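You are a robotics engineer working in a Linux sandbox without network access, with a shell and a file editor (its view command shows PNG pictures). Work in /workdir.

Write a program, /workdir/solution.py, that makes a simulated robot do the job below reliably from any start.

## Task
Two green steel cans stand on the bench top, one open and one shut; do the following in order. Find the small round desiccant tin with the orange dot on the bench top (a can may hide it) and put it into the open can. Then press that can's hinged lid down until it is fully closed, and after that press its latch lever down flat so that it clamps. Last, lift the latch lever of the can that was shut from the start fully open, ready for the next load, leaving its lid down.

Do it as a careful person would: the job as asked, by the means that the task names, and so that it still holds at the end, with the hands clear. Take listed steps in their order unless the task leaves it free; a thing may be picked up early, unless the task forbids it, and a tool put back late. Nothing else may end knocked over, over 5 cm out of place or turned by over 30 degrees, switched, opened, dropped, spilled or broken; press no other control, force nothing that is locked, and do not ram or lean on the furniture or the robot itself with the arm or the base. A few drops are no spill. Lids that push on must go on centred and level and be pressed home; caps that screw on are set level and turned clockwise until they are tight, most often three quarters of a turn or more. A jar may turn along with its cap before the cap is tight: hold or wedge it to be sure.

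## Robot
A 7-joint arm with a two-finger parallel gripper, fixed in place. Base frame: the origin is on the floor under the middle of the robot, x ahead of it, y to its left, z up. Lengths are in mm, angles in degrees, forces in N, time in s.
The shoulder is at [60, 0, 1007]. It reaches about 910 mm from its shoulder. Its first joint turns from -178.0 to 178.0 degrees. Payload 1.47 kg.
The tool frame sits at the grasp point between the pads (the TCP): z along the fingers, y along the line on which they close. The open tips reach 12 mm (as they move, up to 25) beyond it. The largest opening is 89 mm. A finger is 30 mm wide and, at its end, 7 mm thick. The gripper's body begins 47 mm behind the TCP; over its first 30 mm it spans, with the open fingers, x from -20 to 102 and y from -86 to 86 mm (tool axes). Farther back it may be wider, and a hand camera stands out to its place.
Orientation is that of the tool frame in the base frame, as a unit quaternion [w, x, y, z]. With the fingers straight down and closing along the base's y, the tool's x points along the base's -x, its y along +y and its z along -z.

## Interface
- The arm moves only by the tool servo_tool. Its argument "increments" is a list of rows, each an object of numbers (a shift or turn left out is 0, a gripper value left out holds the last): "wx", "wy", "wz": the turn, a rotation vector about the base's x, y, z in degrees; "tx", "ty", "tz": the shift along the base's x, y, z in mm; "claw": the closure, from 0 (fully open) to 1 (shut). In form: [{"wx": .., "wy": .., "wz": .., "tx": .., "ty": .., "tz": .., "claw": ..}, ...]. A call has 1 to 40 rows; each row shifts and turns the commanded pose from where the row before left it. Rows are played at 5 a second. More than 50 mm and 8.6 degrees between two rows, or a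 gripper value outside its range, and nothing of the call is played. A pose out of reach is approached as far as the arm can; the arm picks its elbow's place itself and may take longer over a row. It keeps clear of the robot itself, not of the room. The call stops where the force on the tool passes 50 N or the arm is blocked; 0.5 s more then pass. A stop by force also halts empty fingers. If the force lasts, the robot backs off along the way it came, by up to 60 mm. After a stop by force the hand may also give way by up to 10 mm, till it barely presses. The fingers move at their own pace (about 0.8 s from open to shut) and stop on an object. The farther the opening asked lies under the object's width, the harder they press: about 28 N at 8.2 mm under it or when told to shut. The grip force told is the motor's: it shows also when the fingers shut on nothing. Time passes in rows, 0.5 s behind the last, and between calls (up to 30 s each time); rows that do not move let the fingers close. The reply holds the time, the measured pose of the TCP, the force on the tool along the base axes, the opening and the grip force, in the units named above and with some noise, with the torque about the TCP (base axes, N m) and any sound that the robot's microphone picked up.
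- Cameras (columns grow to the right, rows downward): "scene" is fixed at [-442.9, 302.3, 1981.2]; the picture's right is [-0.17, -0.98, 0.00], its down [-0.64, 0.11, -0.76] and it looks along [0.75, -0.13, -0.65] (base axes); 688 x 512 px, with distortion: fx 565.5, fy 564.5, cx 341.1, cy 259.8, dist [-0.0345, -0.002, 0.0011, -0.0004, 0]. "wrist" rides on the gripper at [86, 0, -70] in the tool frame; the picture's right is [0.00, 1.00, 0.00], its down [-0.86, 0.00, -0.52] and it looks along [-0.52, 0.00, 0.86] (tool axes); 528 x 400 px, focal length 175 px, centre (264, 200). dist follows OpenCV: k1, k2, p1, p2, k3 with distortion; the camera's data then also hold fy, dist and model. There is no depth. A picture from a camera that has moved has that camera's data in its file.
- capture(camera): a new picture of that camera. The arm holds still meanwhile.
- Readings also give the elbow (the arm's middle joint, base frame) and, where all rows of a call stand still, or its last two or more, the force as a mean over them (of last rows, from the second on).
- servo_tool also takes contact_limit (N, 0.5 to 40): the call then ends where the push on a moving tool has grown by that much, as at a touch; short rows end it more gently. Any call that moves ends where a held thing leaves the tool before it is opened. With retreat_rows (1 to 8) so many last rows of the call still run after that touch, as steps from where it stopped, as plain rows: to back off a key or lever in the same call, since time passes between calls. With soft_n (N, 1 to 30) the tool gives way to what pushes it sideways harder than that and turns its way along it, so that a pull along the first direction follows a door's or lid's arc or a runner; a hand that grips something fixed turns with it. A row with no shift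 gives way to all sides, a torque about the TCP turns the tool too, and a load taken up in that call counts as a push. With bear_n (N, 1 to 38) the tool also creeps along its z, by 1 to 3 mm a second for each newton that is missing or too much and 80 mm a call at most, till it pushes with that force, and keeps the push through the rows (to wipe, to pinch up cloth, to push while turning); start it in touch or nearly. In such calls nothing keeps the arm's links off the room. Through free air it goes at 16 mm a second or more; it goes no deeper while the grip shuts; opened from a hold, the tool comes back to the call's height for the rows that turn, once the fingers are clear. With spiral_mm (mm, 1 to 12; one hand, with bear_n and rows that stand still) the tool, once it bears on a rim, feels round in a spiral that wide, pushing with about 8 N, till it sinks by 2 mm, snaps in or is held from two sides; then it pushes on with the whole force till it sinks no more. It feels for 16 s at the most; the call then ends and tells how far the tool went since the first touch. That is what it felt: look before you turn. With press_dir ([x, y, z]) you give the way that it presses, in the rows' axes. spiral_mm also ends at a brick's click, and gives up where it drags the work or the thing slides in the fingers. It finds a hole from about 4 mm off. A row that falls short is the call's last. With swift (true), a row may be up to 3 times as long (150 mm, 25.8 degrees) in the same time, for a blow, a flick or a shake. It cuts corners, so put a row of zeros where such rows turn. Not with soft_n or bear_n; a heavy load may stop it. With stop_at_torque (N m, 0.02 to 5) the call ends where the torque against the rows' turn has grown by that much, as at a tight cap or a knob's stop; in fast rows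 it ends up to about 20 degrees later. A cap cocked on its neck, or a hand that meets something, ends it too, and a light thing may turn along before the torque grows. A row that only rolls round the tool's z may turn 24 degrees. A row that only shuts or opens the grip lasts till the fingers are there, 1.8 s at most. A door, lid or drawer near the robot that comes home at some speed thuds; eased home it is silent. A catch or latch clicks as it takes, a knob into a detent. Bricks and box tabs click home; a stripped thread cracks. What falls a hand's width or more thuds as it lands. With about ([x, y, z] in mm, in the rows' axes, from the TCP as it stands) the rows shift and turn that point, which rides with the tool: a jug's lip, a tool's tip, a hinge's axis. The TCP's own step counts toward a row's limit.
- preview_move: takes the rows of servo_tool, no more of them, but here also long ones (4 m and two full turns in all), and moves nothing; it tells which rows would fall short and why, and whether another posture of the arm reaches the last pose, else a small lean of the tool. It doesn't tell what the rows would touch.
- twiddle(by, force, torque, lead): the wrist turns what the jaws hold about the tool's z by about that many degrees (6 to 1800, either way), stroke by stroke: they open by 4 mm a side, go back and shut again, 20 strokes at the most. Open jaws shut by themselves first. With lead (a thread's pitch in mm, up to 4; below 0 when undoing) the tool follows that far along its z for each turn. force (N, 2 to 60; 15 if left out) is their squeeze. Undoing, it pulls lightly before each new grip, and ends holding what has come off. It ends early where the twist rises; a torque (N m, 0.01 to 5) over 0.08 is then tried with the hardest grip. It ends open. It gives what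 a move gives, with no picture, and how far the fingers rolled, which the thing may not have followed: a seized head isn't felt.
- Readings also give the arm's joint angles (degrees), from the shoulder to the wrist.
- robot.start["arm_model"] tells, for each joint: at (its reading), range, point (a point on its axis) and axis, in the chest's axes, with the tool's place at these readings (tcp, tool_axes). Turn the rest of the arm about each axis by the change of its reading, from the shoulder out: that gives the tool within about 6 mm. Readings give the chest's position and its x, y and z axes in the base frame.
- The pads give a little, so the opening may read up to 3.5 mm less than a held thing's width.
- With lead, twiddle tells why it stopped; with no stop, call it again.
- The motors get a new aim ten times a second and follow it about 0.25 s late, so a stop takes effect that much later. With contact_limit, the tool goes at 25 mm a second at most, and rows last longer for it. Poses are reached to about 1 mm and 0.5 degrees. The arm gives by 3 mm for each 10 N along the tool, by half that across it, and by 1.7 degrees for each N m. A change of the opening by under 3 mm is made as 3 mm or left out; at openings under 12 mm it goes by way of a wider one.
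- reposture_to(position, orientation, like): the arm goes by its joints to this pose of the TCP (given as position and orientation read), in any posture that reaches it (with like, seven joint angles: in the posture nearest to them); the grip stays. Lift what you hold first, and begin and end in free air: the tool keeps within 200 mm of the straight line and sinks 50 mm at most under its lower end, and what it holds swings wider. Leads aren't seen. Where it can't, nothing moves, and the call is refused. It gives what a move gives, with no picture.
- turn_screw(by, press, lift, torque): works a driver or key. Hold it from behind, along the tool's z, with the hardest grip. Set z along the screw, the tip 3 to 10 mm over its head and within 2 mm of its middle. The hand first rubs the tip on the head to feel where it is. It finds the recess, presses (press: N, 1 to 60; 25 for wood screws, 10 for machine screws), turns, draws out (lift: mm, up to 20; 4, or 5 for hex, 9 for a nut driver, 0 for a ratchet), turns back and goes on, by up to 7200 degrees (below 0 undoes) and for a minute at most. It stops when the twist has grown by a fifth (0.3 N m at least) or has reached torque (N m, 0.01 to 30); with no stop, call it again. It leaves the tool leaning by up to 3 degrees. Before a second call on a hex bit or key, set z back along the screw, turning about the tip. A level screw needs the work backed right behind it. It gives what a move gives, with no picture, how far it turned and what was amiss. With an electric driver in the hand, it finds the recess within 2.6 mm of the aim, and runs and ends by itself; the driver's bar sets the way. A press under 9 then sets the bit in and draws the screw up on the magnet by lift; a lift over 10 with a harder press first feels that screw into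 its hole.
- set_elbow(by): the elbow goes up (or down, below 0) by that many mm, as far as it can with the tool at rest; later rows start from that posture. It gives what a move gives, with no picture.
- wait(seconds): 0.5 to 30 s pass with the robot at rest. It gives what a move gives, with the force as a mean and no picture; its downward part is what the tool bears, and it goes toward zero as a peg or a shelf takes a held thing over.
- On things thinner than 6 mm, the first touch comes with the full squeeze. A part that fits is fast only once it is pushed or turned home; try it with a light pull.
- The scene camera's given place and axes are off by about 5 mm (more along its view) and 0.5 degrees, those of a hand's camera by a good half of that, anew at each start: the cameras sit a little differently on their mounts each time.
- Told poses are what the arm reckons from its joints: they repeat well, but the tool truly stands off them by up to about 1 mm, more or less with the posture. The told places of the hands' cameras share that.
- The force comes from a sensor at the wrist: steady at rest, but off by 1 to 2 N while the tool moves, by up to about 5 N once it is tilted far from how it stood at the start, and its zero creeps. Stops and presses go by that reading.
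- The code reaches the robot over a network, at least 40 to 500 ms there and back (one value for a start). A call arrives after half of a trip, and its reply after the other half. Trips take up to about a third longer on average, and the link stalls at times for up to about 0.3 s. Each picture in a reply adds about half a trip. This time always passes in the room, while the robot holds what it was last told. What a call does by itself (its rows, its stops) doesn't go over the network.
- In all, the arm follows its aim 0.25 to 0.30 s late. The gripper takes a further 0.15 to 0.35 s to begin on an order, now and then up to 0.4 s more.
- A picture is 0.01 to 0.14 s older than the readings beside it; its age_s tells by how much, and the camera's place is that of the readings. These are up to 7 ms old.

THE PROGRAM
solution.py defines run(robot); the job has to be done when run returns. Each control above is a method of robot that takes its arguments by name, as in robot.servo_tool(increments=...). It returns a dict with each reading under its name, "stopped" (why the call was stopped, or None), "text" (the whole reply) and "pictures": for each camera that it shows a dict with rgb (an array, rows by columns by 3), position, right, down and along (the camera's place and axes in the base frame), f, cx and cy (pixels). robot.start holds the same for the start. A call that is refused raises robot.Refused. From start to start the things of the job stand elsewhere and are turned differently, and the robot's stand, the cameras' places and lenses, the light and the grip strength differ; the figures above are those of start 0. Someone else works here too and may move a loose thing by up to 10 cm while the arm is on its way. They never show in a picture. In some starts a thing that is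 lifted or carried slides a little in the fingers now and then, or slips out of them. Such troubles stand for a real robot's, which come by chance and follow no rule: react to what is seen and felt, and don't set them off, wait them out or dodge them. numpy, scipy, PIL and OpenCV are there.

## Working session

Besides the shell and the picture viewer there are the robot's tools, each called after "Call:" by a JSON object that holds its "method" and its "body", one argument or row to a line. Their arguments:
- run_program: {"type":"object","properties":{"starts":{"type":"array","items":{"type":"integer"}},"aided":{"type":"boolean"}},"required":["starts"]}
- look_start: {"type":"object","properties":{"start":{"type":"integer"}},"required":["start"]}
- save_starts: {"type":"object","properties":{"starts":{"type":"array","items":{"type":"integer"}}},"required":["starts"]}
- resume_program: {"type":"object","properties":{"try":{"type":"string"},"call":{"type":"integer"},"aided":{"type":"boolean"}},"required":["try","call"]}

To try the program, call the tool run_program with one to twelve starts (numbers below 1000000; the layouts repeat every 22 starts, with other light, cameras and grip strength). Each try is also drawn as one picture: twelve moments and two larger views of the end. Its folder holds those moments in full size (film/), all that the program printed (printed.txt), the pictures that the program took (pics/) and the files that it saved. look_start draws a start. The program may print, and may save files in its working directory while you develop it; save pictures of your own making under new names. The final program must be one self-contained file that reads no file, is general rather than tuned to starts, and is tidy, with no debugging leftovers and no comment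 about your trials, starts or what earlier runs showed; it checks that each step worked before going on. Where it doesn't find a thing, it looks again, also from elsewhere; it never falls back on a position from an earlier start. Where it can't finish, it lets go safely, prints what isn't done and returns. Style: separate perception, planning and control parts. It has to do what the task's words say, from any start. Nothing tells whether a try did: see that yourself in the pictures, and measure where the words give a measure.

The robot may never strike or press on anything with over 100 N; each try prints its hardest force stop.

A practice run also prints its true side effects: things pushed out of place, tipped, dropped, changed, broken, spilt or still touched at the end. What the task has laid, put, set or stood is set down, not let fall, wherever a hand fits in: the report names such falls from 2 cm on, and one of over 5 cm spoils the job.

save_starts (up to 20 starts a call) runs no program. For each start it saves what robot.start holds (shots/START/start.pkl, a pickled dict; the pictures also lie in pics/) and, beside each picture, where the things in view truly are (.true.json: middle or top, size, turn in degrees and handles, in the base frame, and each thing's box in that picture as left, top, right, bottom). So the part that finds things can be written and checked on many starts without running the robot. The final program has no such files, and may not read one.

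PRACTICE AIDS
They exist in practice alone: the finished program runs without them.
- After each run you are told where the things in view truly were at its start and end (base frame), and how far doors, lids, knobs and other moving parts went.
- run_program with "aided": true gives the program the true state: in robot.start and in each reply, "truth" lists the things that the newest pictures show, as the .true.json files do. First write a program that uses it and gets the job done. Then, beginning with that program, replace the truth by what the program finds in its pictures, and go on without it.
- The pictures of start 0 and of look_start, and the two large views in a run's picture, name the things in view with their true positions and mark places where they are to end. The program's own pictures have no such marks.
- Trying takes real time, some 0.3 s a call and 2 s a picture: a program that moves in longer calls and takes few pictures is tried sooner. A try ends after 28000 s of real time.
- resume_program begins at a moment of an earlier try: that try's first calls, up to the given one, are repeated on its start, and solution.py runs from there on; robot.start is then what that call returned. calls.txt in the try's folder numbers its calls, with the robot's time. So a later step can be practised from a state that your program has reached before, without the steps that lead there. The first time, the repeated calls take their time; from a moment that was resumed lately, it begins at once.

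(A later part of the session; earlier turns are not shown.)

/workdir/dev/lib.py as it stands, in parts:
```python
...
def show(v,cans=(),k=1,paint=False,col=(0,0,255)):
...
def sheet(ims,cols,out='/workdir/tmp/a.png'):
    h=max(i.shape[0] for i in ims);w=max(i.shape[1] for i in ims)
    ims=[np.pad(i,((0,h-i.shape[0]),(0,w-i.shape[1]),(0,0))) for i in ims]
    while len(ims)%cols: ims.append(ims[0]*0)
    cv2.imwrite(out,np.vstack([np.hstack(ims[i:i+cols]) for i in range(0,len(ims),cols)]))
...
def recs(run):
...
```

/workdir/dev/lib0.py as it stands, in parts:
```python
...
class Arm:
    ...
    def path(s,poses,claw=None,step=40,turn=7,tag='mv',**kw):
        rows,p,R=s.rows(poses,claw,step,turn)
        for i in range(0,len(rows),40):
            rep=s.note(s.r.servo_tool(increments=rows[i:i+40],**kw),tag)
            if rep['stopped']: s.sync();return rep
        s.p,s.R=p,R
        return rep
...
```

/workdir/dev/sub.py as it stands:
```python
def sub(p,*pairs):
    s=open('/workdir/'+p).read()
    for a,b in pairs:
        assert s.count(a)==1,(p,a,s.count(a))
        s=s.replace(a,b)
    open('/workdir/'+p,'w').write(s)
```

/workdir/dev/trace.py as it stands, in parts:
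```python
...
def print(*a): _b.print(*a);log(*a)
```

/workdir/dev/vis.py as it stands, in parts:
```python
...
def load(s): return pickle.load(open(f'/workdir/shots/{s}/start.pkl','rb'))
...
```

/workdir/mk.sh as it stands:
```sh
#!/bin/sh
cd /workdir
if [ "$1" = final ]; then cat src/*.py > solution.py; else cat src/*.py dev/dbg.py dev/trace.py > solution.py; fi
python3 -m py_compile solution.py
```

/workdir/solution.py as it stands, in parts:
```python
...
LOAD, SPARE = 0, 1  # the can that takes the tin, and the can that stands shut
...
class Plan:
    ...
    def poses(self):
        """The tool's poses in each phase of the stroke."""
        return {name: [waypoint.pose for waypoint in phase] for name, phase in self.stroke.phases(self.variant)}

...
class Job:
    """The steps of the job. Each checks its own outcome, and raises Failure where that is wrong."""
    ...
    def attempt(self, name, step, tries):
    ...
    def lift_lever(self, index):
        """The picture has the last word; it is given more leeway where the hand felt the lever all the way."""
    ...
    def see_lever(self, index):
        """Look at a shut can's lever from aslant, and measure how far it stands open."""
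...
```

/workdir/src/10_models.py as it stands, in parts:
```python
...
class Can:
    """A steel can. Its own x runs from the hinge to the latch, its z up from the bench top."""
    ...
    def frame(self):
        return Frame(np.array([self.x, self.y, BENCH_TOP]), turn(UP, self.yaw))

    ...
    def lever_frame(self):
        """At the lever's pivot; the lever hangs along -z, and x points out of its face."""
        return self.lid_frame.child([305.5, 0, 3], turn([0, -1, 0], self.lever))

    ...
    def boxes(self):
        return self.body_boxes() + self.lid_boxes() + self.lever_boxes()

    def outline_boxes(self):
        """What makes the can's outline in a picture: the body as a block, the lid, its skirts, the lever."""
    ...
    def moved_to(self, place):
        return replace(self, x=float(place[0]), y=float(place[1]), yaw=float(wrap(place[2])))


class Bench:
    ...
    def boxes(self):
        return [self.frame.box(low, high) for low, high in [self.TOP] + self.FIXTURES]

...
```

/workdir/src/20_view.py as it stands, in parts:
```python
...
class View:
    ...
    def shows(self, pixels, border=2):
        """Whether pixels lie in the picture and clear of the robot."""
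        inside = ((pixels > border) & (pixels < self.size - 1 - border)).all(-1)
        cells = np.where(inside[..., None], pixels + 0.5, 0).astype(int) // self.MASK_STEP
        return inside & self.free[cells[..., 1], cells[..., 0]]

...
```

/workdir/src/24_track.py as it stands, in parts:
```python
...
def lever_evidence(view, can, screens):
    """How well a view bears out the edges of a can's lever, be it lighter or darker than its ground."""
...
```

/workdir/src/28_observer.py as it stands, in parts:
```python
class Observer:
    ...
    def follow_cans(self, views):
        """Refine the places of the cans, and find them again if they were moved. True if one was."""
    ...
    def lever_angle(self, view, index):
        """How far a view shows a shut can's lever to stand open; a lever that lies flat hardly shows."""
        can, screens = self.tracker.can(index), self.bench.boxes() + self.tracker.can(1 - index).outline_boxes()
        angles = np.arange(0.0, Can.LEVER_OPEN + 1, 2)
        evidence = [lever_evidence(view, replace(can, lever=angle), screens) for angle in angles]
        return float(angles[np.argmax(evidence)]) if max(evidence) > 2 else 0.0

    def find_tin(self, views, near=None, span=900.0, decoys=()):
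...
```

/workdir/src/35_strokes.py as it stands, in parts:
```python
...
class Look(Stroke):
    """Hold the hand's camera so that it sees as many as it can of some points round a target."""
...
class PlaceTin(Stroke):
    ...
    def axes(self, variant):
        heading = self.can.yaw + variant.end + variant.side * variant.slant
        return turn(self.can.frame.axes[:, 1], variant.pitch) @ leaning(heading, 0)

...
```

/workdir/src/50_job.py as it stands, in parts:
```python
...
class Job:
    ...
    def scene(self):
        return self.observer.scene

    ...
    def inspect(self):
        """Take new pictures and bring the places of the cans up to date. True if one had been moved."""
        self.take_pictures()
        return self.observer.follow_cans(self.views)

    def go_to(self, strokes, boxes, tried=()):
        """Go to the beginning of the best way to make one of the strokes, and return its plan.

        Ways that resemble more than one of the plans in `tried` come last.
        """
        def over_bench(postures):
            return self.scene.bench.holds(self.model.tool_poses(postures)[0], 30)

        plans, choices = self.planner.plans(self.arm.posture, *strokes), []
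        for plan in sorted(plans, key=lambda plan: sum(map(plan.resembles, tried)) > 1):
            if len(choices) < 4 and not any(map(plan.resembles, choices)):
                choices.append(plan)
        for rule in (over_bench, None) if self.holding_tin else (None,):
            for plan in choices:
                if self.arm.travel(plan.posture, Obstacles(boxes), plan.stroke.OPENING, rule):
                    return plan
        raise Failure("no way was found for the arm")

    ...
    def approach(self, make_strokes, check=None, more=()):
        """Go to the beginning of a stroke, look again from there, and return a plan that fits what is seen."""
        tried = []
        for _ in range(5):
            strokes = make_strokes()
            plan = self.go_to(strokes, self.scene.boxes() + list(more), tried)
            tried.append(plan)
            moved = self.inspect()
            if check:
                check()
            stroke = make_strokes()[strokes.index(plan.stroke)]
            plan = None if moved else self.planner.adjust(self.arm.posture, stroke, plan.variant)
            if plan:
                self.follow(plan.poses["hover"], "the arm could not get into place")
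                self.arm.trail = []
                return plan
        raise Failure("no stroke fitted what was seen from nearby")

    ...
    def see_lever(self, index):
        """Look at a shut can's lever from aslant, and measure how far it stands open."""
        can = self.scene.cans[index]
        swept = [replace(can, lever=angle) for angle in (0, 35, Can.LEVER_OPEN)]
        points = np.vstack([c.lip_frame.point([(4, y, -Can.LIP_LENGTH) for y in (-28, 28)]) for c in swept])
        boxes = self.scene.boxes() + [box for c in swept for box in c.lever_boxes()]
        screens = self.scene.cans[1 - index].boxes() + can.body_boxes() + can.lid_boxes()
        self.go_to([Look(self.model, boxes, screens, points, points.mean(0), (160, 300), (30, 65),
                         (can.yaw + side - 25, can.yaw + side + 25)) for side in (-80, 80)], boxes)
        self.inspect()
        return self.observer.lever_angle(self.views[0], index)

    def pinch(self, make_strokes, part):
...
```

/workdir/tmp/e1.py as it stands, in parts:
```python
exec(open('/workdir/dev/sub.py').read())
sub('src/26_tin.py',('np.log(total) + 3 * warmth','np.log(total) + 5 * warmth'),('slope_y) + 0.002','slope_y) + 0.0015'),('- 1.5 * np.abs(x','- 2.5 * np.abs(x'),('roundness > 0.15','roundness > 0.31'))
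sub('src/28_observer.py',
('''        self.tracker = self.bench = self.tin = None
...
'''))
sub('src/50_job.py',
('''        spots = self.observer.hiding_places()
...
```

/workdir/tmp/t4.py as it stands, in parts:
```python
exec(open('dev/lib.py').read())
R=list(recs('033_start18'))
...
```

View /workdir/runs/034_start156/film.png

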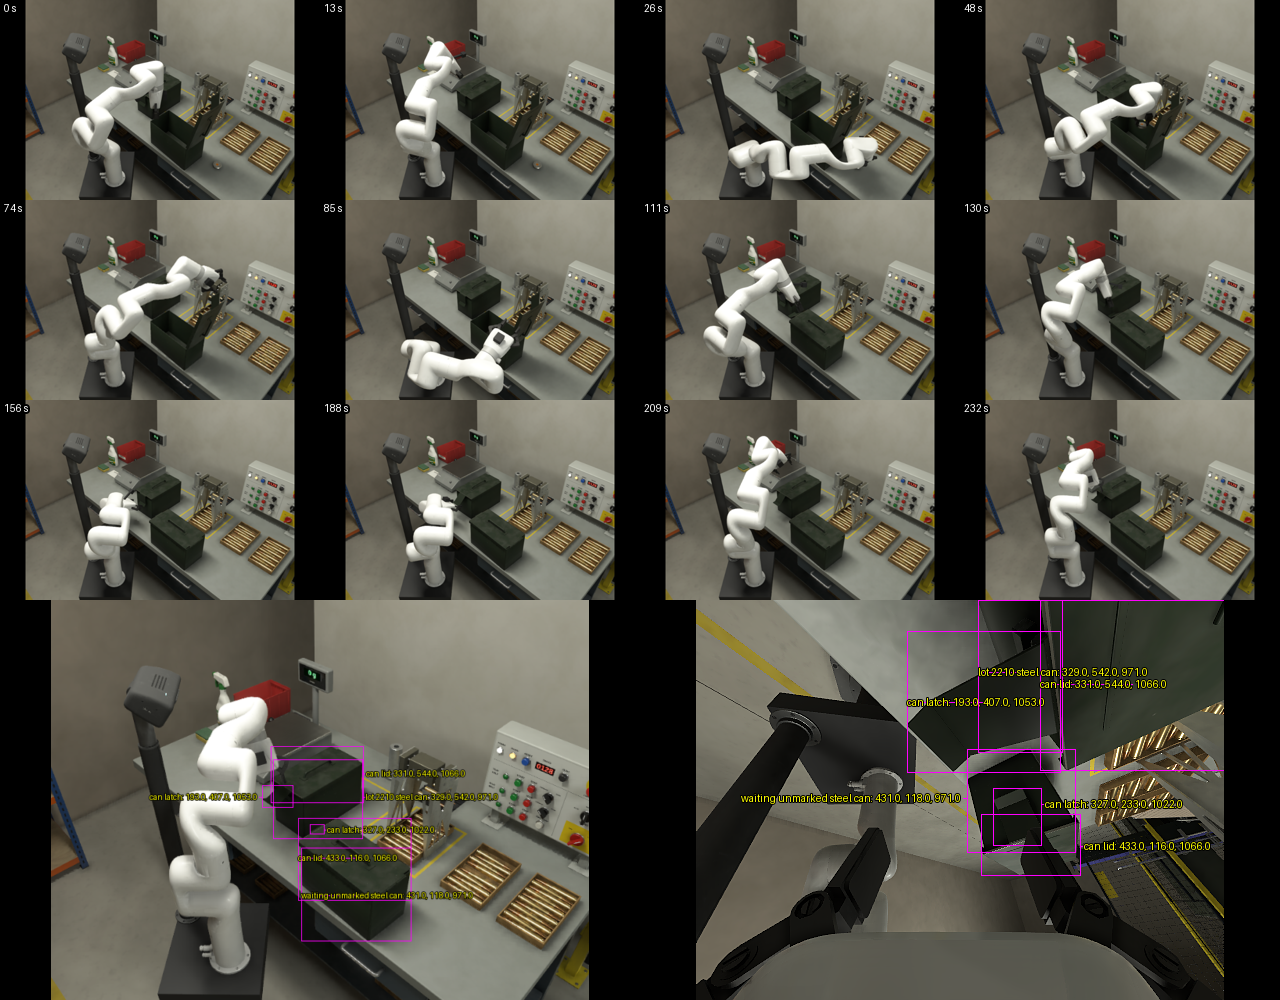

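```bash
cd /workdir; cat src/24_track.py; cat > tmp/t6.py <<'EOF'
exec(open('dev/lib.py').read())
R=list(recs('034_start156'))
ims=[]
for o,V,T in R[-8:]:
    print(V[0].id,o.scene.spare_can)
for o,V,T in R:
    if V[0].id in('097','116','135'):
        o.follow_cans(V)
        can=o.scene.spare_can;screens=o.bench.boxes()+o.tracker.can(0).outline_boxes()
        print(V[0].id,can,[round(lever_evidence(V[0],replace(can,lever=a),screens),1) for a in range(0,72,2)])
        ims+=[show(V[0],k=1.4),show(V[0],[replace(can,lever=70)],k=1.4)]
sheet(ims,2)
EOF
python3 tmp/t6.py
```

```text
GLARE = 0.42  # pixels by which a light background eats into a dark outline


def box_edges(box, spacing, margin):
    """Points along the twelve edges of a box, and the direction of the edge at each."""
    points, directions = [], []
    for k in range(3):
        run = box.half[k] - margin
        if run > 0:
            steps = np.linspace(-run, run, int(2 * run / spacing) + 2)[:, None] * np.eye(3)[k]
            for signs in ((1, 1), (1, -1), (-1, 1), (-1, -1)):
                points.append(steps + np.insert(signs, k, 0) * box.half)
                directions.append(np.tile(np.eye(3)[k], (len(steps), 1)))
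    return np.vstack(points) @ box.axes.T + box.centre, np.vstack(directions) @ box.axes.T


@dataclass
class Edges:
    """Points of a can's outline in one view, and where the picture has its edge near each."""
    points: np.ndarray
    normals: np.ndarray
    found: np.ndarray
    offsets: np.ndarray
    slop: np.ndarray
    bare: np.ndarray

    @property
    def agreeing(self):
        return np.abs(self.offsets) < 1.0 + self.slop

    @property
    def support(self):
        return int(self.agreeing.sum() - self.bare.sum())


def find_edges(view, can, boxes, screens, reach, spacing=9.0):
    """Match the outline of some of a can's boxes with dark-to-light edges up to `reach` mm from it.

    `screens` are other things, which may hide the outline.
    """
    origin = view.camera.origin
    points, directions = map(np.vstack, zip(*(box_edges(box, spacing, 5.0) for box in boxes)))
    pixels = view.project(points)
    keep = view.shows(pixels, 4)
    points, directions, pixels = points[keep], directions[keep], pixels[keep]
    normals = unit(view.project(points + directions) - pixels + 1e-9)[:, ::-1] * [1, -1]
    own = can.outline_boxes()

    def covered(offset):
        return np.isfinite(first_hits(origin, view.rays(pixels + offset * normals), own))

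    normals *= np.where(covered(0.2), -1, 1)[:, None]
    keep = ~covered(0.2) & ~covered(2.5) & covered(-0.2) & covered(-1.2) & in_sight(origin, points, screens)
    keep &= view.shows(pixels + 3 * normals) & view.shows(pixels - 3 * normals)
    points, pixels, normals = points[keep], pixels[keep], normals[keep]

    scale = view.focal[0] / view.camera.local(points)[:, 2]
    steps = np.arange(-26.0, 26.1, 0.5)
    track = pixels[:, None] + steps[:, None] * normals[:, None]
    profile = sample(view.grey, track)
    rise = np.roll(profile, -2, 1) - np.roll(profile, 2, 1)
    inner = np.roll(profile, 4, 1)
    peak = (rise >= np.roll(rise, 1, 1)) & (rise > np.roll(rise, -1, 1))
    limit = np.minimum(reach * scale + 1.5, 23)[:, None]
    dark = sample(view.darkness, track)
    painted = (inner < 0.62) & (np.roll(dark, 5, 1) + np.roll(dark, 9, 1) > -0.3)
    fit = peak & painted & (np.abs(steps) < limit) & view.shows(track)
    strength = np.where(fit, rise / (inner + 0.15), 0)
    best = np.argmax(np.minimum(strength, 0.8) * np.exp(-0.5 * (steps / limit) ** 2), axis=1)
    rows = np.arange(len(points))
    before, here, after = (rise[rows, (best + k) % len(steps)] for k in (-1, 0, 1))
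    offsets = steps[best] + 0.25 * (before - after) / np.minimum(before - 2 * here + after, -1e-9)
    offsets = np.where(strength[rows, best] > 0.14, offsets + GLARE, np.nan)
    bare = dark[:, (steps < -1.9) & (steps > -6)].min(1) < -0.5
    return Edges(can.frame.local(points), normals, pixels + offsets[:, None] * normals, offsets, 0.8 * scale, bare)


def lever_evidence(view, can, screens):
    """How well a view bears out the edges of a can's lever, be it lighter or darker than its ground."""
    ends = (-Can.LEVER_HALF_WIDTH, Can.LEVER_HALF_WIDTH)
    root, bend = (can.lever_frame.point([(4.3, y, z) for y in ends]) for z in (-8, Can.LEVER_BEND))
    tip = can.lip_frame.point([(0, y, -Can.LIP_LENGTH) for y in ends])
    sides = [(root[0], bend[0], 3), (root[1], bend[1], 3), (bend[0], tip[0], 1), (bend[1], tip[1], 1),
             (*bend, 3), (*tip, 3)]
    pieces = np.vstack([np.linspace(a, b, 6 * count + 2)[1:-1].reshape(count, 6, 3) for a, b, count in sides])
    pixels = view.project(pieces)
    shown = view.shows(pixels) & in_sight(view.camera.origin, pieces, screens + can.body_boxes() + can.lid_boxes(), 3)
    pixels = pixels[shown.all(1)]
    runs, offsets = pixels[:, -1] - pixels[:, 0], np.arange(-8, 8.1, 0.5)
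    across = unit(runs + 1e-9)[:, None, None, ::-1] * [1, -1]
    profiles = sample(view.grey, pixels[:, :, None] + offsets[:, None] * across)
    steps = (profiles[..., 4:] - profiles[..., :-4]) / (profiles[..., 4:] + profiles[..., :-4] + 0.2)
    clarity = np.maximum(np.abs(steps.mean(1)) - 0.5 * steps.std(1), 0)
    peaks = np.tanh(clarity / 0.04) * (clarity == ndimage.maximum_filter1d(clarity, 5))
    slop = 0.5 + 1.2 * view.focal[0] / np.linalg.norm(bend[0] - view.camera.origin)
    matches = (peaks * np.exp(-0.5 * (offsets[2:-2] / slop) ** 2)).max(1)
    return float((matches - 0.35) @ np.minimum(np.linalg.norm(runs, axis=1) / 10, 1))


class Tracker:
    """Holds the places of the two cans and the mounting errors of the cameras, and refines them by edges."""
    CANS = (slice(0, 3), slice(3, 6))
    CAMERAS = {"wrist": slice(6, 12), "scene": slice(12, 18)}
    ROUGH, DRIFT = np.array([15.0, 15.0, 5.0]), np.array([0.8, 0.8, 0.2])

    def __init__(self, cans):
        self.shapes = list(cans)
        self.state = np.r_[cans[0].place, cans[1].place, np.zeros(12)]
        spreads = np.r_[self.ROUGH, self.ROUGH, [3, 3, 3], [0.35] * 3, [5, 5, 10], [0.5] * 3]
        self.covariance = np.diag(spreads ** 2)

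    def can(self, index, state=None):
        return self.shapes[index].moved_to((self.state if state is None else state)[self.CANS[index]])

    def camera(self, view, state=None):
        error = (self.state if state is None else state)[self.CAMERAS[view.name]]
        return view.told.child(error[:3], turn(error[3:], 1))

    def doubt(self, index):
        """How far, in mm, the ends of a can may be from where they are thought to be."""
        x, y, yaw = np.diag(self.covariance)[self.CANS[index]]
        return float(np.sqrt(x + y + yaw * np.radians(Can.HALF_LENGTH) ** 2))

    def put(self, index, can):
        """Forget where a can was, and take a rough new place for it."""
        part = self.CANS[index]
        self.shapes[index], self.state[part] = can, can.place
        self.covariance[part], self.covariance[:, part] = 0, 0
        self.covariance[part, part] = np.diag(self.ROUGH ** 2)

    def loosen(self, index):
        """Allow for a can having been nudged."""
        part = self.CANS[index]
        self.covariance[part, part] += np.diag((4 * self.DRIFT) ** 2)

    def edges(self, view, index, fixtures, reach):
        view.camera = self.camera(view)
        can = self.can(index)
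        return find_edges(view, can, can.outline_boxes()[:4], fixtures + self.can(1 - index).outline_boxes(), reach)

    def refine(self, views, fixtures):
        """Take in new views. Returns, for each can, how many points of its outline they bear out."""
        self.covariance[:6, :6] += np.diag(np.tile(self.DRIFT, 2) ** 2)
        prior, firmness = self.state.copy(), np.linalg.inv(self.covariance)
        reaches = (20, 12, 6, 3, 2) if max(self.doubt(0), self.doubt(1)) > 8 else (9, 5, 2)
        for reach in reaches:
            matches = [(view, index, self.edges(view, index, fixtures, reach)) for view in views for index in (0, 1)]
            matches = [match for match in matches if np.isfinite(match[2].offsets).sum() > 5]
            information = firmness
            for _ in range(3 if matches else 0):
                errors = self._errors(matches, self.state)
                slopes = np.column_stack([self._errors(matches, self.state + step) - errors
                                          for step in np.eye(18) * 0.01]) / 0.01
                weights = self._weights(matches) / (1 + (errors / (0.5 * reach)) ** 2)
                information = firmness + slopes.T @ (weights[:, None] * slopes)
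                self.state = self.state - np.linalg.solve(
                    information, slopes.T @ (weights * errors) + firmness @ (self.state - prior))
        self.covariance = np.linalg.inv(information)
        return [sum(self.edges(view, index, fixtures, 2).support for view in views) for index in (0, 1)]

    def _errors(self, matches, state):
        """How far each found edge is off the outline, in standard deviations."""
        errors = []
        for view, index, edges in matches:
            pixels = view.project(self.can(index, state).frame.point(edges.points), self.camera(view, state))
            error = ((pixels - edges.found) * edges.normals).sum(1) / np.hypot(0.6, edges.slop)
            errors.append(error[np.isfinite(edges.offsets)])
        return np.concatenate(errors)

    @staticmethod
    def _weights(matches):
        """Neighbouring points err alike, so that each outline only counts as a few of them."""
        weights = []
        for view, _, edges in matches:
            count = np.isfinite(edges.offsets).sum()
            weights.append(np.full(count, min(0.4, (25 if view.name == "wrist" else 12) / count)))
        return np.concatenate(weights)


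101 Can(x=332.7531607695533, y=545.2959246984569, yaw=-134.97210729297785, lid=0.0, lever=0.0)
115 Can(x=333.15049175849424, y=545.8055691994966, yaw=-134.96684791773328, lid=0.0, lever=70.0)
118 Can(x=333.5347477012953, y=542.801971494949, yaw=-134.1977505486974, lid=0.0, lever=0.0)
124 Can(x=332.1008412406197, y=545.2705450466945, yaw=-135.16993478926804, lid=0.0, lever=0.0)
135 Can(x=333.8279201273167, y=547.2238815949545, yaw=-135.1113434255144, lid=0.0, lever=0.0)
138 Can(x=332.6289568826361, y=545.6594739638041, yaw=-135.0752696419213, lid=0.0, lever=46.0)
142 Can(x=332.130654387773, y=545.7734067918349, yaw=-135.2716534651434, lid=0.0, lever=46.0)
155 Can(x=332.3657810891719, y=545.544911803603, yaw=-135.16675914181894, lid=0.0, lever=70.0)
135 Can(x=332.6289568826361, y=545.6594739638041, yaw=-135.0752696419213, lid=0.0, lever=0.0) [-2.4, -2.9, -2.7, -2.7, -3.6, -3.5, -3.6, -3.5, -3.4, -2.7, -1.4, -0.6, -2.6, -3.3, -3.7, -4.2, -4.2, -3.9, -3.4, -2.6, -1.3, 1.7, 6.3, 7.5, 4.0, 0.4, -1.3, -2.3, -2.8, -3.2, -3.4, -3.4, -3.4, -3.5, -3.4, -3.2]
```

```bash
cd /workdir; sed -i "s/('097','116','135')/('115','135','155')/" tmp/t6.py; python3 tmp/t6.py | tail -3
```

```text
115 Can(x=333.5347477012953, y=542.801971494949, yaw=-134.1977505486974, lid=0.0, lever=70.0) [-1.3, -2.4, -1.8, -1.6, -2.6, -2.7, -2.5, -2.3, -2.6, -3.3, -3.1, -2.9, -3.2, -3.5, -3.4, -3.2, -3.4, -3.6, -3.3, -3.0, -2.9, -2.5, -1.7, -2.0, -2.2, -1.8, -0.8, 0.0, 0.6, 1.6, 1.9, 1.5, 0.9, 0.3, 0.3, 0.0]
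135 Can(x=332.6289568826361, y=545.6594739638041, yaw=-135.0752696419213, lid=0.0, lever=0.0) [-2.4, -2.9, -2.7, -2.7, -3.6, -3.5, -3.6, -3.5, -3.4, -2.7, -1.4, -0.6, -2.6, -3.3, -3.7, -4.2, -4.2, -3.9, -3.4, -2.6, -1.3, 1.7, 6.3, 7.5, 4.0, 0.4, -1.3, -2.3, -2.8, -3.2, -3.4, -3.4, -3.4, -3.5, -3.4, -3.2]
155 Can(x=331.92574896388453, y=544.8971171007125, yaw=-135.20460186018272, lid=0.0, lever=70.0) [-1.6, -1.8, -1.5, -2.8, -3.8, -3.5, -3.4, -3.7, -3.2, -3.0, -3.3, -3.9, -3.7, -3.8, -3.6, -3.1, -3.5, -3.5, -3.7, -3.5, -3.4, -3.1, -2.4, -2.6, -3.0, -2.8, -3.0, -3.3, -3.2, -3.2, -3.2, -3.0, -1.9, 0.4, 3.5, 4.2]
```

View /workdir/tmp/a.png

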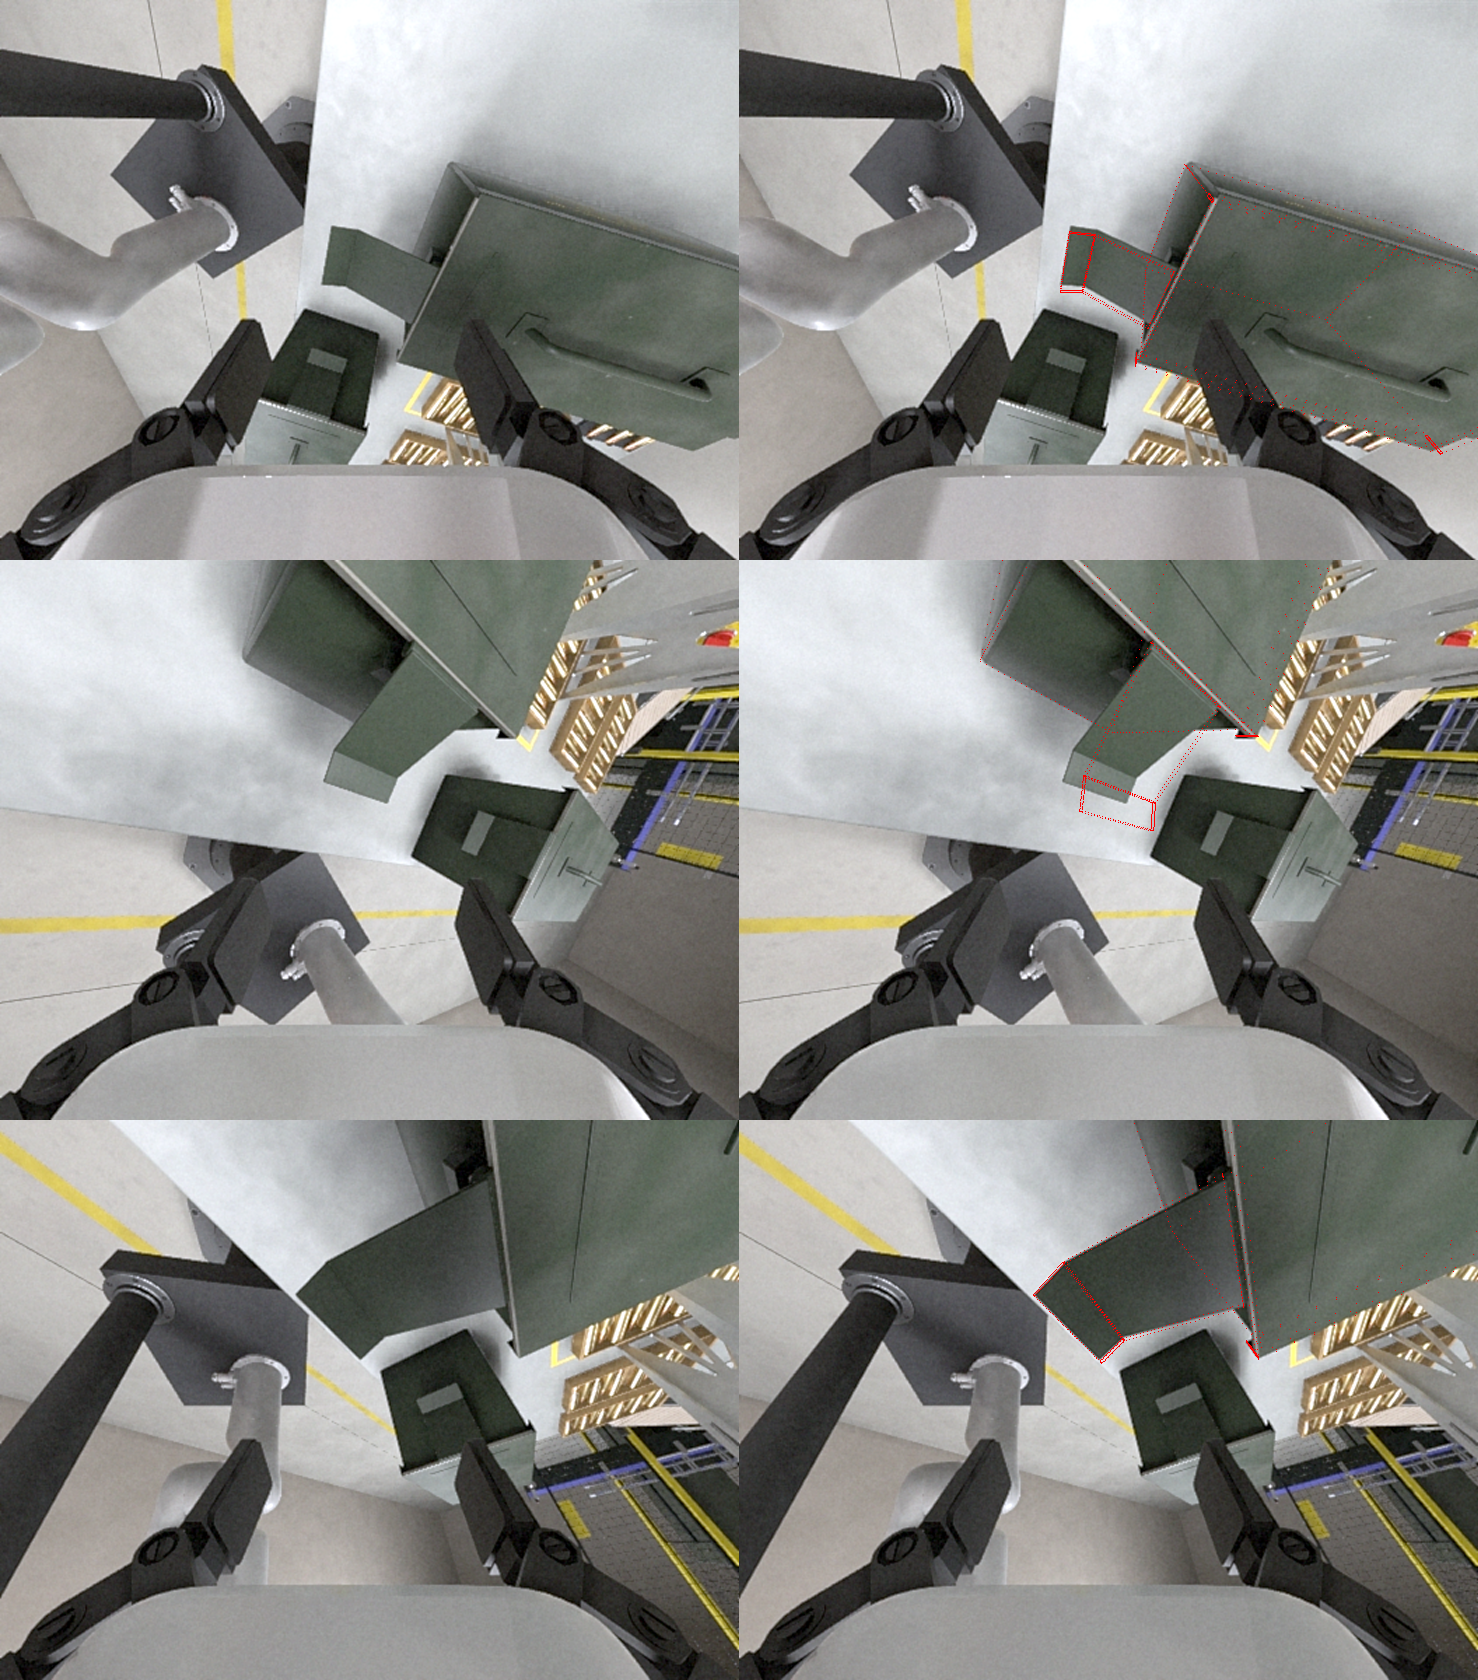

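```bash
cd /workdir; ls runs | tr '\n' ' '; cat > tmp/t7.py <<'EOF'
exec(open('dev/lib.py').read())
import os,re
D=[]
for run in sorted(os.listdir('runs')):
    if not os.path.exists(f'runs/{run}/rec.pkl') or not os.path.exists(f'runs/{run}/trace.txt'): continue
    L=[l for l in open(f'runs/{run}/trace.txt') if l.startswith('  follow') or l.startswith('  lever')]
    idx=[];k=-1
    for l in L:
        if l.startswith('  follow'): k+=1
        else: idx.append((k,l.split()[1:]))
    if not idx: continue
    try: R=list(recs(run))
    except Exception as e: print(run,e);continue
    if len(R)!=k+1: print(run,'mismatch');continue
    for k,w in idx:
        o,V,T=R[k];i=int(w[0]) if len(w)>1 else 1
        before=o.tracker.can(i);cb=V[0].camera
        o.follow_cans(V)
        D.append((run,V[0].id,i,w[-1],V[0],before,cb,o.tracker.can(i),o.bench.boxes()+o.tracker.can(1-i).outline_boxes()))
print(len(D))
import __main__
pickle.dump(D,open('tmp/levers.pkl','wb'))
EOF
time python3 tmp/t7.py; ls -la tmp/levers.pkl
```

```text
002_start1 004_start3 006_start2 007_start13 008_start7 009_start12 009_start7 010_start6 011_start13 012_start13 013_start0 013_start13 014_start1 014_start2 014_start4 014_start5 015_start0 016_start3 017_start10 017_start11 017_start6 017_start7 017_start8 017_start9 018_start11 018_start12 018_start14 018_start15 018_start16 018_start17 019_start18 019_start19 019_start20 019_start21 019_start22 019_start35 020_start3 021_start18 021_start3 022_start0 022_start3 022_start7 023_start11 023_start12 023_start35 023_start7 024_start11 024_start13 024_start18 025_start11 025_start18 025_start2 026_start1 026_start14 026_start17 026_start20 026_start6 027_start6 028_start1 028_start6 029_start110 029_start111 029_start112 029_start113 029_start114 029_start115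 029_start116 029_start117 029_start118 029_start119 029_start120 030_start114 031_start121 031_start122 031_start123 031_start124 031_start125 031_start126 031_start127 031_start128 031_start129 031_start130 031_start131 032_start121 032_start128 032_start143 033_start10 033_start18 034_start154 034_start155 034_start156 034_start157 034_start158 034_start159 034_start160 034_start161 034_start162 034_start163 034_start164 66
-rw-r--r-- 1 agent agent 335680281 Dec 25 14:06 tmp/levers.pkl
real	2m38.909s
user	2m44.850s
sys	0m1.210s
```

```bash
cd /workdir; cat > tmp/t8.py <<'EOF'
exec(open('dev/lib.py').read())
D=pickle.load(open('tmp/levers.pkl','rb'))
A=np.arange(0,71,2.);S=[-4.5,-3,-1.5,0,1.5,3,4.5]
out=[]
for run,id_,i,w,v,before,cb,can,screens in D:
    E=np.array([[lever_evidence(v,replace(can.moved_to(can.place+s*can.frame.axes[:,1]),lever=a),screens) for a in A] for s in S])
    out.append((run,id_,i,w,E))
    F=E-0.1*np.array(S)[:,None]**2/1.5
    j,k=np.unravel_index(F.argmax(),F.shape)
    print(run,id_,i,w,'| plain %2.0f %.1f'%(A[E[3].argmax()],E[3].max()),'| shifted %2.0f %.1f s%.1f'%(A[k],F.max(),S[j]),'| best far %.1f'%F[:,np.abs(A-A[k])>14].max(),'d %.1f'%np.linalg.norm(before.lever_frame.origin-can.lever_frame.origin))
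pickle.dump(out,open('tmp/leverE.pkl','wb'))
EOF
time python3 tmp/t8.py
```

```text
018_start11 116 1 -135.3180671037361 | plain 70 8.0 | shifted 70 8.0 s0.0 | best far -1.5 d 1.5
018_start12 140 1 -134.7132426855319 | plain 70 4.9 | shifted 70 6.0 s1.5 | best far 0.1 d 1.5
018_start14 104 1 -135.52931094120646 | plain 70 6.6 | shifted 70 6.6 s0.0 | best far -1.3 d 2.1
018_start15 108 1 -134.99868096842954 | plain 70 5.9 | shifted 68 6.0 s1.5 | best far -1.1 d 1.2
018_start16 113 1 -134.93285398465173 | plain 70 4.8 | shifted 70 5.4 s1.5 | best far -0.9 d 0.6
018_start17 104 1 -134.97527109510918 | plain 70 6.5 | shifted 70 7.3 s1.5 | best far -0.5 d 0.7
019_start19 113 1 -134.98007047872125 | plain 70 3.3 | shifted 70 3.3 s0.0 | best far -1.9 d 0.1
019_start20 105 1 -134.90152407206608 | plain 70 5.7 | shifted 70 5.7 s0.0 | best far 0.0 d 0.6
019_start21 108 1 -134.73021887539522 | plain 70 5.7 | shifted 68 6.2 s1.5 | best far -1.2 d 0.9
019_start22 126 1 -135.05068557119625 | plain 70 6.5 | shifted 70 6.9 s1.5 | best far -0.6 d 0.7
019_start35 123 1 -134.70263929200632 | plain 70 5.0 | shifted 70 5.0 s0.0 | best far -0.5 d 1.1
021_start18 128 1 -135.15746965597646 | plain 70 3.0 | shifted 70 5.1 s1.5 | best far -2.0 d 1.2
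021_start3 008 0 300.37565870396384 | plain  0 0.0 | shifted  0 0.0 s0.0 | best far 0.0 d 0.2
021_start3 045 0 -59.44677882108289 | plain 70 4.4 | shifted 70 4.7 s1.5 | best far 1.0 d 0.6
021_start3 167 1 -179.81314569403196 | plain 68 5.1 | shifted 66 5.4 s1.5 | best far -1.4 d 1.8
023_start11 120 1 -134.8736538072761 | plain 70 7.9 | shifted 66 7.9 s1.5 | best far -1.2 d 1.9
023_start12 142 1 -134.37983454512852 | plain 68 4.7 | shifted 70 4.8 s-1.5 | best far -0.2 d 3.1
023_start35 123 1 -134.62691653459956 | plain 70 7.0 | shifted 70 7.0 s0.0 | best far -1.3 d 1.4
023_start7 127 1 -135.09339227444252 | plain 70 5.8 | shifted 68 6.0 s1.5 | best far -1.2 d 1.7
029_start110 137 1 -134.97722374124135 | plain 70 6.5 | shifted 70 6.5 s0.0 | best far -0.3 d 1.8
029_start111 114 1 -134.87701460357346 | plain 70 6.7 | shifted 70 7.6 s1.5 | best far -0.1 d 1.3
029_start112 144 1 -134.98181848848054 | plain 68 7.1 | shifted 68 7.1 s0.0 | best far 1.9 d 1.8
029_start113 008 0 300.43921110489816 | plain 18 -0.4 | shifted 18 -0.4 s0.0 | best far -0.5 d 0.3
029_start113 048 0 -59.400837843504746 | plain 70 3.8 | shifted 70 4.7 s1.5 | best far 0.3 d 0.6
029_start113 177 1 179.87526743242097 | plain 68 3.9 | shifted 70 4.3 s-1.5 | best far -0.4 d 2.6
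029_start114 176 1 -134.801713627771 | plain 70 5.8 | shifted 70 7.1 s1.5 | best far -0.4 d 1.6
029_start115 127 1 -135.01725983633787 | plain 70 7.5 | shifted 68 7.8 s1.5 | best far -1.2 d 2.0
029_start116 118 1 -135.21672470907407 | plain 70 5.0 | shifted 70 6.1 s3.0 | best far 0.7 d 0.9
029_start117 122 1 -135.24126971565948 | plain 70 4.3 | shifted 70 6.2 s1.5 | best far -1.0 d 1.2
029_start118 121 1 -179.77272880845658 | plain 70 6.6 | shifted 68 6.7 s1.5 | best far -1.6 d 0.7
029_start119 128 1 -134.7931997746856 | plain 70 4.7 | shifted 70 6.7 s1.5 | best far 0.3 d 1.3
029_start120 132 1 179.8811930702251 | plain 70 1.6 | shifted 70 4.3 s3.0 | best far -1.3 d 0.6
031_start122 141 1 -135.31403216502855 | plain 70 7.1 | shifted 70 7.1 s0.0 | best far -0.1 d 1.9
031_start123 115 1 -134.92897520780792 | plain 70 5.0 | shifted 70 6.0 s1.5 | best far -0.5 d 0.4
031_start124 113 1 -134.74573488728507 | plain 66 6.6 | shifted 66 6.6 s0.0 | best far -0.7 d 2.1
031_start125 116 1 -134.66046286858887 | plain 70 5.0 | shifted 68 5.5 s1.5 | best far -0.9 d 2.0
031_start126 133 1 -134.7022759641551 | plain 70 7.4 | shifted 70 7.4 s0.0 | best far -0.7 d 1.8
031_start127 113 1 -134.8444319556484 | plain 70 5.2 | shifted 68 6.5 s3.0 | best far 0.2 d 0.8
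031_start128 137 1 -134.1181825696076 | plain 66 5.2 | shifted 68 5.8 s-1.5 | best far -0.7 d 4.4
031_start129 121 1 -134.80526774176883 | plain 70 7.0 | shifted 70 7.8 s1.5 | best far -1.5 d 1.0
031_start130 127 1 -134.32799001607225 | plain 68 6.4 | shifted 70 6.4 s-1.5 | best far -0.6 d 2.6
031_start131 114 1 -134.81660407358726 | plain 70 5.7 | shifted 68 6.0 s1.5 | best far -0.0 d 2.1
032_start121 133 1 70.0 | plain 70 5.2 | shifted 68 6.3 s1.5 | best far -0.9 d 1.6
032_start128 134 1 68.0 | plain 68 5.9 | shifted 68 5.9 s0.0 | best far -0.8 d 1.7
032_start143 151 1 70.0 | plain 70 6.4 | shifted 68 7.1 s1.5 | best far -0.3 d 1.4
033_start10 105 1 26.0 | plain 26 8.0 | shifted 24 8.0 s1.5 | best far -1.2 d 0.7
033_start10 132 1 58.0 | plain 58 5.2 | shifted 58 5.2 s0.0 | best far 0.2 d 0.5
033_start10 155 1 70.0 | plain 70 4.7 | shifted 70 5.7 s1.5 | best far 0.3 d 0.7
033_start18 113 1 28.0 | plain 28 6.9 | shifted 28 6.9 s0.0 | best far 0.6 d 0.8
033_start18 136 1 58.0 | plain 58 6.2 | shifted 58 6.2 s0.0 | best far 0.9 d 0.8
033_start18 195 1 0.0 | plain 70 1.8 | shifted 70 6.0 s3.0 | best far -1.1 d 0.3
033_start18 235 1 68.0 | plain 68 4.7 | shifted 66 5.2 s3.0 | best far -0.9 d 1.5
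034_start154 139 1 70.0 | plain 70 5.9 | shifted 70 6.4 s1.5 | best far 1.5 d 2.6
034_start155 112 1 70.0 | plain 70 6.0 | shifted 68 6.5 s1.5 | best far 0.9 d 1.9
034_start156 115 1 0.0 | plain 60 1.9 | shifted 68 5.5 s-4.5 | best far 0.2 d 4.8
034_start156 135 1 46.0 | plain 46 7.5 | shifted 46 7.5 s0.0 | best far -0.6 d 2.0
034_start156 155 1 70.0 | plain 70 4.2 | shifted 68 5.1 s1.5 | best far -1.1 d 0.8
034_start157 050 0 70.0 | plain 70 4.6 | shifted 68 5.4 s3.0 | best far 0.4 d 0.8
034_start157 177 1 70.0 | plain 70 6.2 | shifted 70 6.5 s1.5 | best far -0.2 d 1.3
034_start158 144 1 70.0 | plain 70 5.2 | shifted 70 5.2 s0.0 | best far 0.2 d 1.6
034_start159 117 1 70.0 | plain 70 6.2 | shifted 70 6.2 s0.0 | best far -2.1 d 0.9
034_start160 118 1 70.0 | plain 70 5.8 | shifted 70 6.8 s1.5 | best far 0.5 d 2.6
034_start161 145 1 70.0 | plain 70 5.1 | shifted 70 6.3 s1.5 | best far 0.1 d 1.3
034_start162 121 1 70.0 | plain 70 4.7 | shifted 70 6.9 s-1.5 | best far -1.0 d 1.9
034_start163 117 1 70.0 | plain 70 5.7 | shifted 70 7.2 s1.5 | best far -0.5 d 1.5
034_start164 114 1 70.0 | plain 70 4.5 | shifted 70 5.7 s1.5 | best far -0.3 d 0.9
real	0m19.801s
user	0m19.780s
sys	0m0.192s
```

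```bash
cd /workdir; cat > tmp/e.py <<'EOF'
exec(open('dev/sub.py').read())
sub('src/28_observer.py',
('''        """How far a view shows a shut can's lever to stand open; a lever that lies flat hardly shows."""
        can, screens = self.tracker.can(index), self.bench.boxes() + self.tracker.can(1 - index).outline_boxes()
        angles = np.arange(0.0, Can.LEVER_OPEN + 1, 2)
        evidence = [lever_evidence(view, replace(can, lever=angle), screens) for angle in angles]
        return float(angles[np.argmax(evidence)]) if max(evidence) > 2 else 0.0
''','''        """How far a view shows a shut can's lever to stand open, or None. The can may be a little off sideways."""
        can, screens = self.tracker.can(index), self.bench.boxes() + self.tracker.can(1 - index).outline_boxes()

        def evidence(angle, shift):
            guess = replace(can.moved_to(can.place + shift * can.frame.axes[:, 1]), lever=angle)
            return lever_evidence(view, guess, screens) - shift ** 2 / 15

        best, angle = max((evidence(angle, shift), float(angle))
                          for angle in np.arange(0, Can.LEVER_OPEN + 1, 2) for shift in np.arange(-6, 6.1, 1.5))
        return angle if best > 2.5 else None
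'''))
sub('src/50_job.py',
('''    def go_to(self, strokes, boxes, tried=()):
        """Go to the beginning of the best way to make one of the strokes, and return its plan.

        Ways that resemble more than one of the plans in `tried` come last.
''','''    def go_to(self, strokes, boxes, shunned=()):
        """Go to the beginning of the best way to make one of the strokes, and return its plan.

        Ways that resemble one of the `shunned` plans come last.
'''),
('''key=lambda plan: sum(map(plan.resembles, tried)) > 1):''','''key=lambda plan: any(map(plan.resembles, shunned))):'''),
('''            plan = self.go_to(strokes, self.scene.boxes() + list(more), tried)
''','''            tried_twice = [plan for plan in tried if sum(map(plan.resembles, tried)) > 1]
            plan = self.go_to(strokes, self.scene.boxes() + list(more), tried_twice)
'''),
('''        """Look at a shut can's lever from aslant, and measure how far it stands open."""
''','''        """Measure how far a shut can's lever stands open. One that shows in none of three views lies flat."""
'''),
('''        self.go_to([Look(self.model, boxes, screens, points, points.mean(0), (160, 300), (30, 65),
                         (can.yaw + side - 25, can.yaw + side + 25)) for side in (-80, 80)], boxes)
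        self.inspect()
        return self.observer.lever_angle(self.views[0], index)
''','''        looks = [Look(self.model, boxes, screens, points, points.mean(0), (160, 300), (30, 65),
                      (can.yaw + side - 25, can.yaw + side + 25)) for side in (-80, 80)]
        taken = []
        for _ in range(3):
            taken.append(self.go_to(looks, boxes, taken))
            self.inspect()
            angle = self.observer.lever_angle(self.views[0], index)
            if angle is not None:
                return angle
        return 0.0
'''))
EOF
python3 tmp/e.py; ./mk.sh; awk 'length>120' src/*.py; cat tmp/probe5.py; grep -n "Spy" -A28 dev/dbg.py | head -60
```

```text
def _co(self):
    self.attempt('find',self.find_cans,2)
    def bad(): 
        self.survey(self.scene.load_can) if 0 else self.approach(lambda: [PlaceTin(self.scene, UP)]);raise Failure('forced')
    self.place_tin=bad
    self.attempt('load',self.load_tin,2);print('let go',self.attempt('letting go',self.let_go,2))
    mv=self.arm.move;n=[0]
    def move(poses,speed=100.,**k):
        if speed==25 and n[0]<2:
            n[0]+=1;mv(poses[:3 if n[0]==1 else 5],speed,**k);return n[0]==2
        return mv(poses,speed,**k)
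    self.arm.move=move
    print('lever',self.attempt('lever',lambda:self.lift_lever(SPARE),5))
Job.carry_out=_co
7:class Spy:
8-    def __init__(s,robot,verbose=True): s.r=robot;s.start=robot.start;s.Refused=robot.Refused;s.truth=robot.start.get('truth');s.v=verbose;s.n=0;s.bad=0;s.known={};s.keep(s.truth)
9-    def keep(s,T):
10-        if not T: return
11-        s.truth=T
12-    def __getattr__(s,name):
13-        f=getattr(s.r,name)
14-        def call(**k):
15-            try: r=f(**k)
16-            except s.r.Refused as e:
17-                log('REFUSED',name,e,np.array(k.get('like',[])).round());s.bad+=1;raise
18-            s.n+=1;s.keep(r.get('truth'))
19-            if 'position' in r and s.v:
20-                extra=''
21-                if name=='reposture_to':
22-                    dq=np.abs(np.array(r['joint angles'])-k['like']).max();extra=' dq %.0f'%dq
23-                    if dq>10 or r['stopped']: extra+=' like %s to %s %s'%tuple(np.round(k[a],n).tolist() for a,n in(('like',1),('position',1),('orientation',4)))
24-                snd=[l[:60] for l in r['text'].split('\n') if l.split(':')[0] not in ('time','position','orientation','ft_force','torque','opening','grasp_force','joint angles','elbow','chest position','chest axes','mean force',"joints allow a turn about the tool's z of")]
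25-                log(f"#{s.n} {name[:5]} t{r['time']:.0f}",np.array(r['position']),'F',np.array(r['ft_force']),'op',r['opening'],r['grasp_force'],'q',np.array(r['joint angles']).round().astype(int).tolist(),extra,snd or '',
26-                      [t['now'] for t in (s.truth or []) if t['name'].startswith('can l')])
27-            return r
28-        return call
29-def true_things(T):
30-    out={}
31-    for t in T:
32-        if 'desiccant' in t['name']: out['tin']=np.array(t['centre'])
33-    lids=[t for t in T if t['name']=='can lid'];levers=[t for t in T if t['name']=='can latch']
34-    for t in T:
35-        if t['name'].startswith('waiting') and 'centre' in t:
```

```bash
cd /workdir; cat > tmp/probe6.py <<'EOF'
def _co(self):
    self.attempt('find',self.find_cans,2)
    print('flat',self.see_lever(SPARE))
    mv=self.arm.move;n=[0]
    def move(poses,speed=100.,**k):
        if speed==25 and n[0]<2:
            n[0]+=1;mv(poses[:3 if n[0]==1 else 5],speed,**k);return n[0]==2
        return mv(poses,speed,**k)
    self.arm.move=move
    print('lever',self.attempt('lever',lambda:self.lift_lever(SPARE),5))
Job.carry_out=_co
EOF
./mk.sh; cat tmp/probe6.py >> solution.py; tail -5 runs/034_start154/calls.txt; grep -h click runs/034_start1{54,57,64}/trace.txt | cut -c1-220
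```

```text
112 207.7 s servo_tool
113 209.4 s servo_tool
114 212.4 s reposture_to
115 212.5 s capture
116 212.7 s capture
#90 servo t170 [ 536.   438.6 1075.8] F [ 0.5 -0.4  0.4] op 88.8 0.1 q [86, 44, -49, 63, -20, 80, 20]  ['heard: click', 'stopped in row 6: the force on the tool changed by as much a'] []
#126 servo t226 [ 556.5 -414.9 1064.1] F [ 1.1 -0.3 -0.3] op 88.9 0.1 q [-87, 47, 58, 65, 9, 77, -15]  ['heard: click', 'stopped in row 7: the force on the tool changed by as much a'] []
#69 servo t147 [ 405.2 -234.8 1034.1] F [-0.3 -1.3  0. ] op 0.0 18.0 q [6, -5, -52, 111, 21, 85, 70]  ['heard: click', 'stopped in row 10: the force on the tool changed by as much '] []
```

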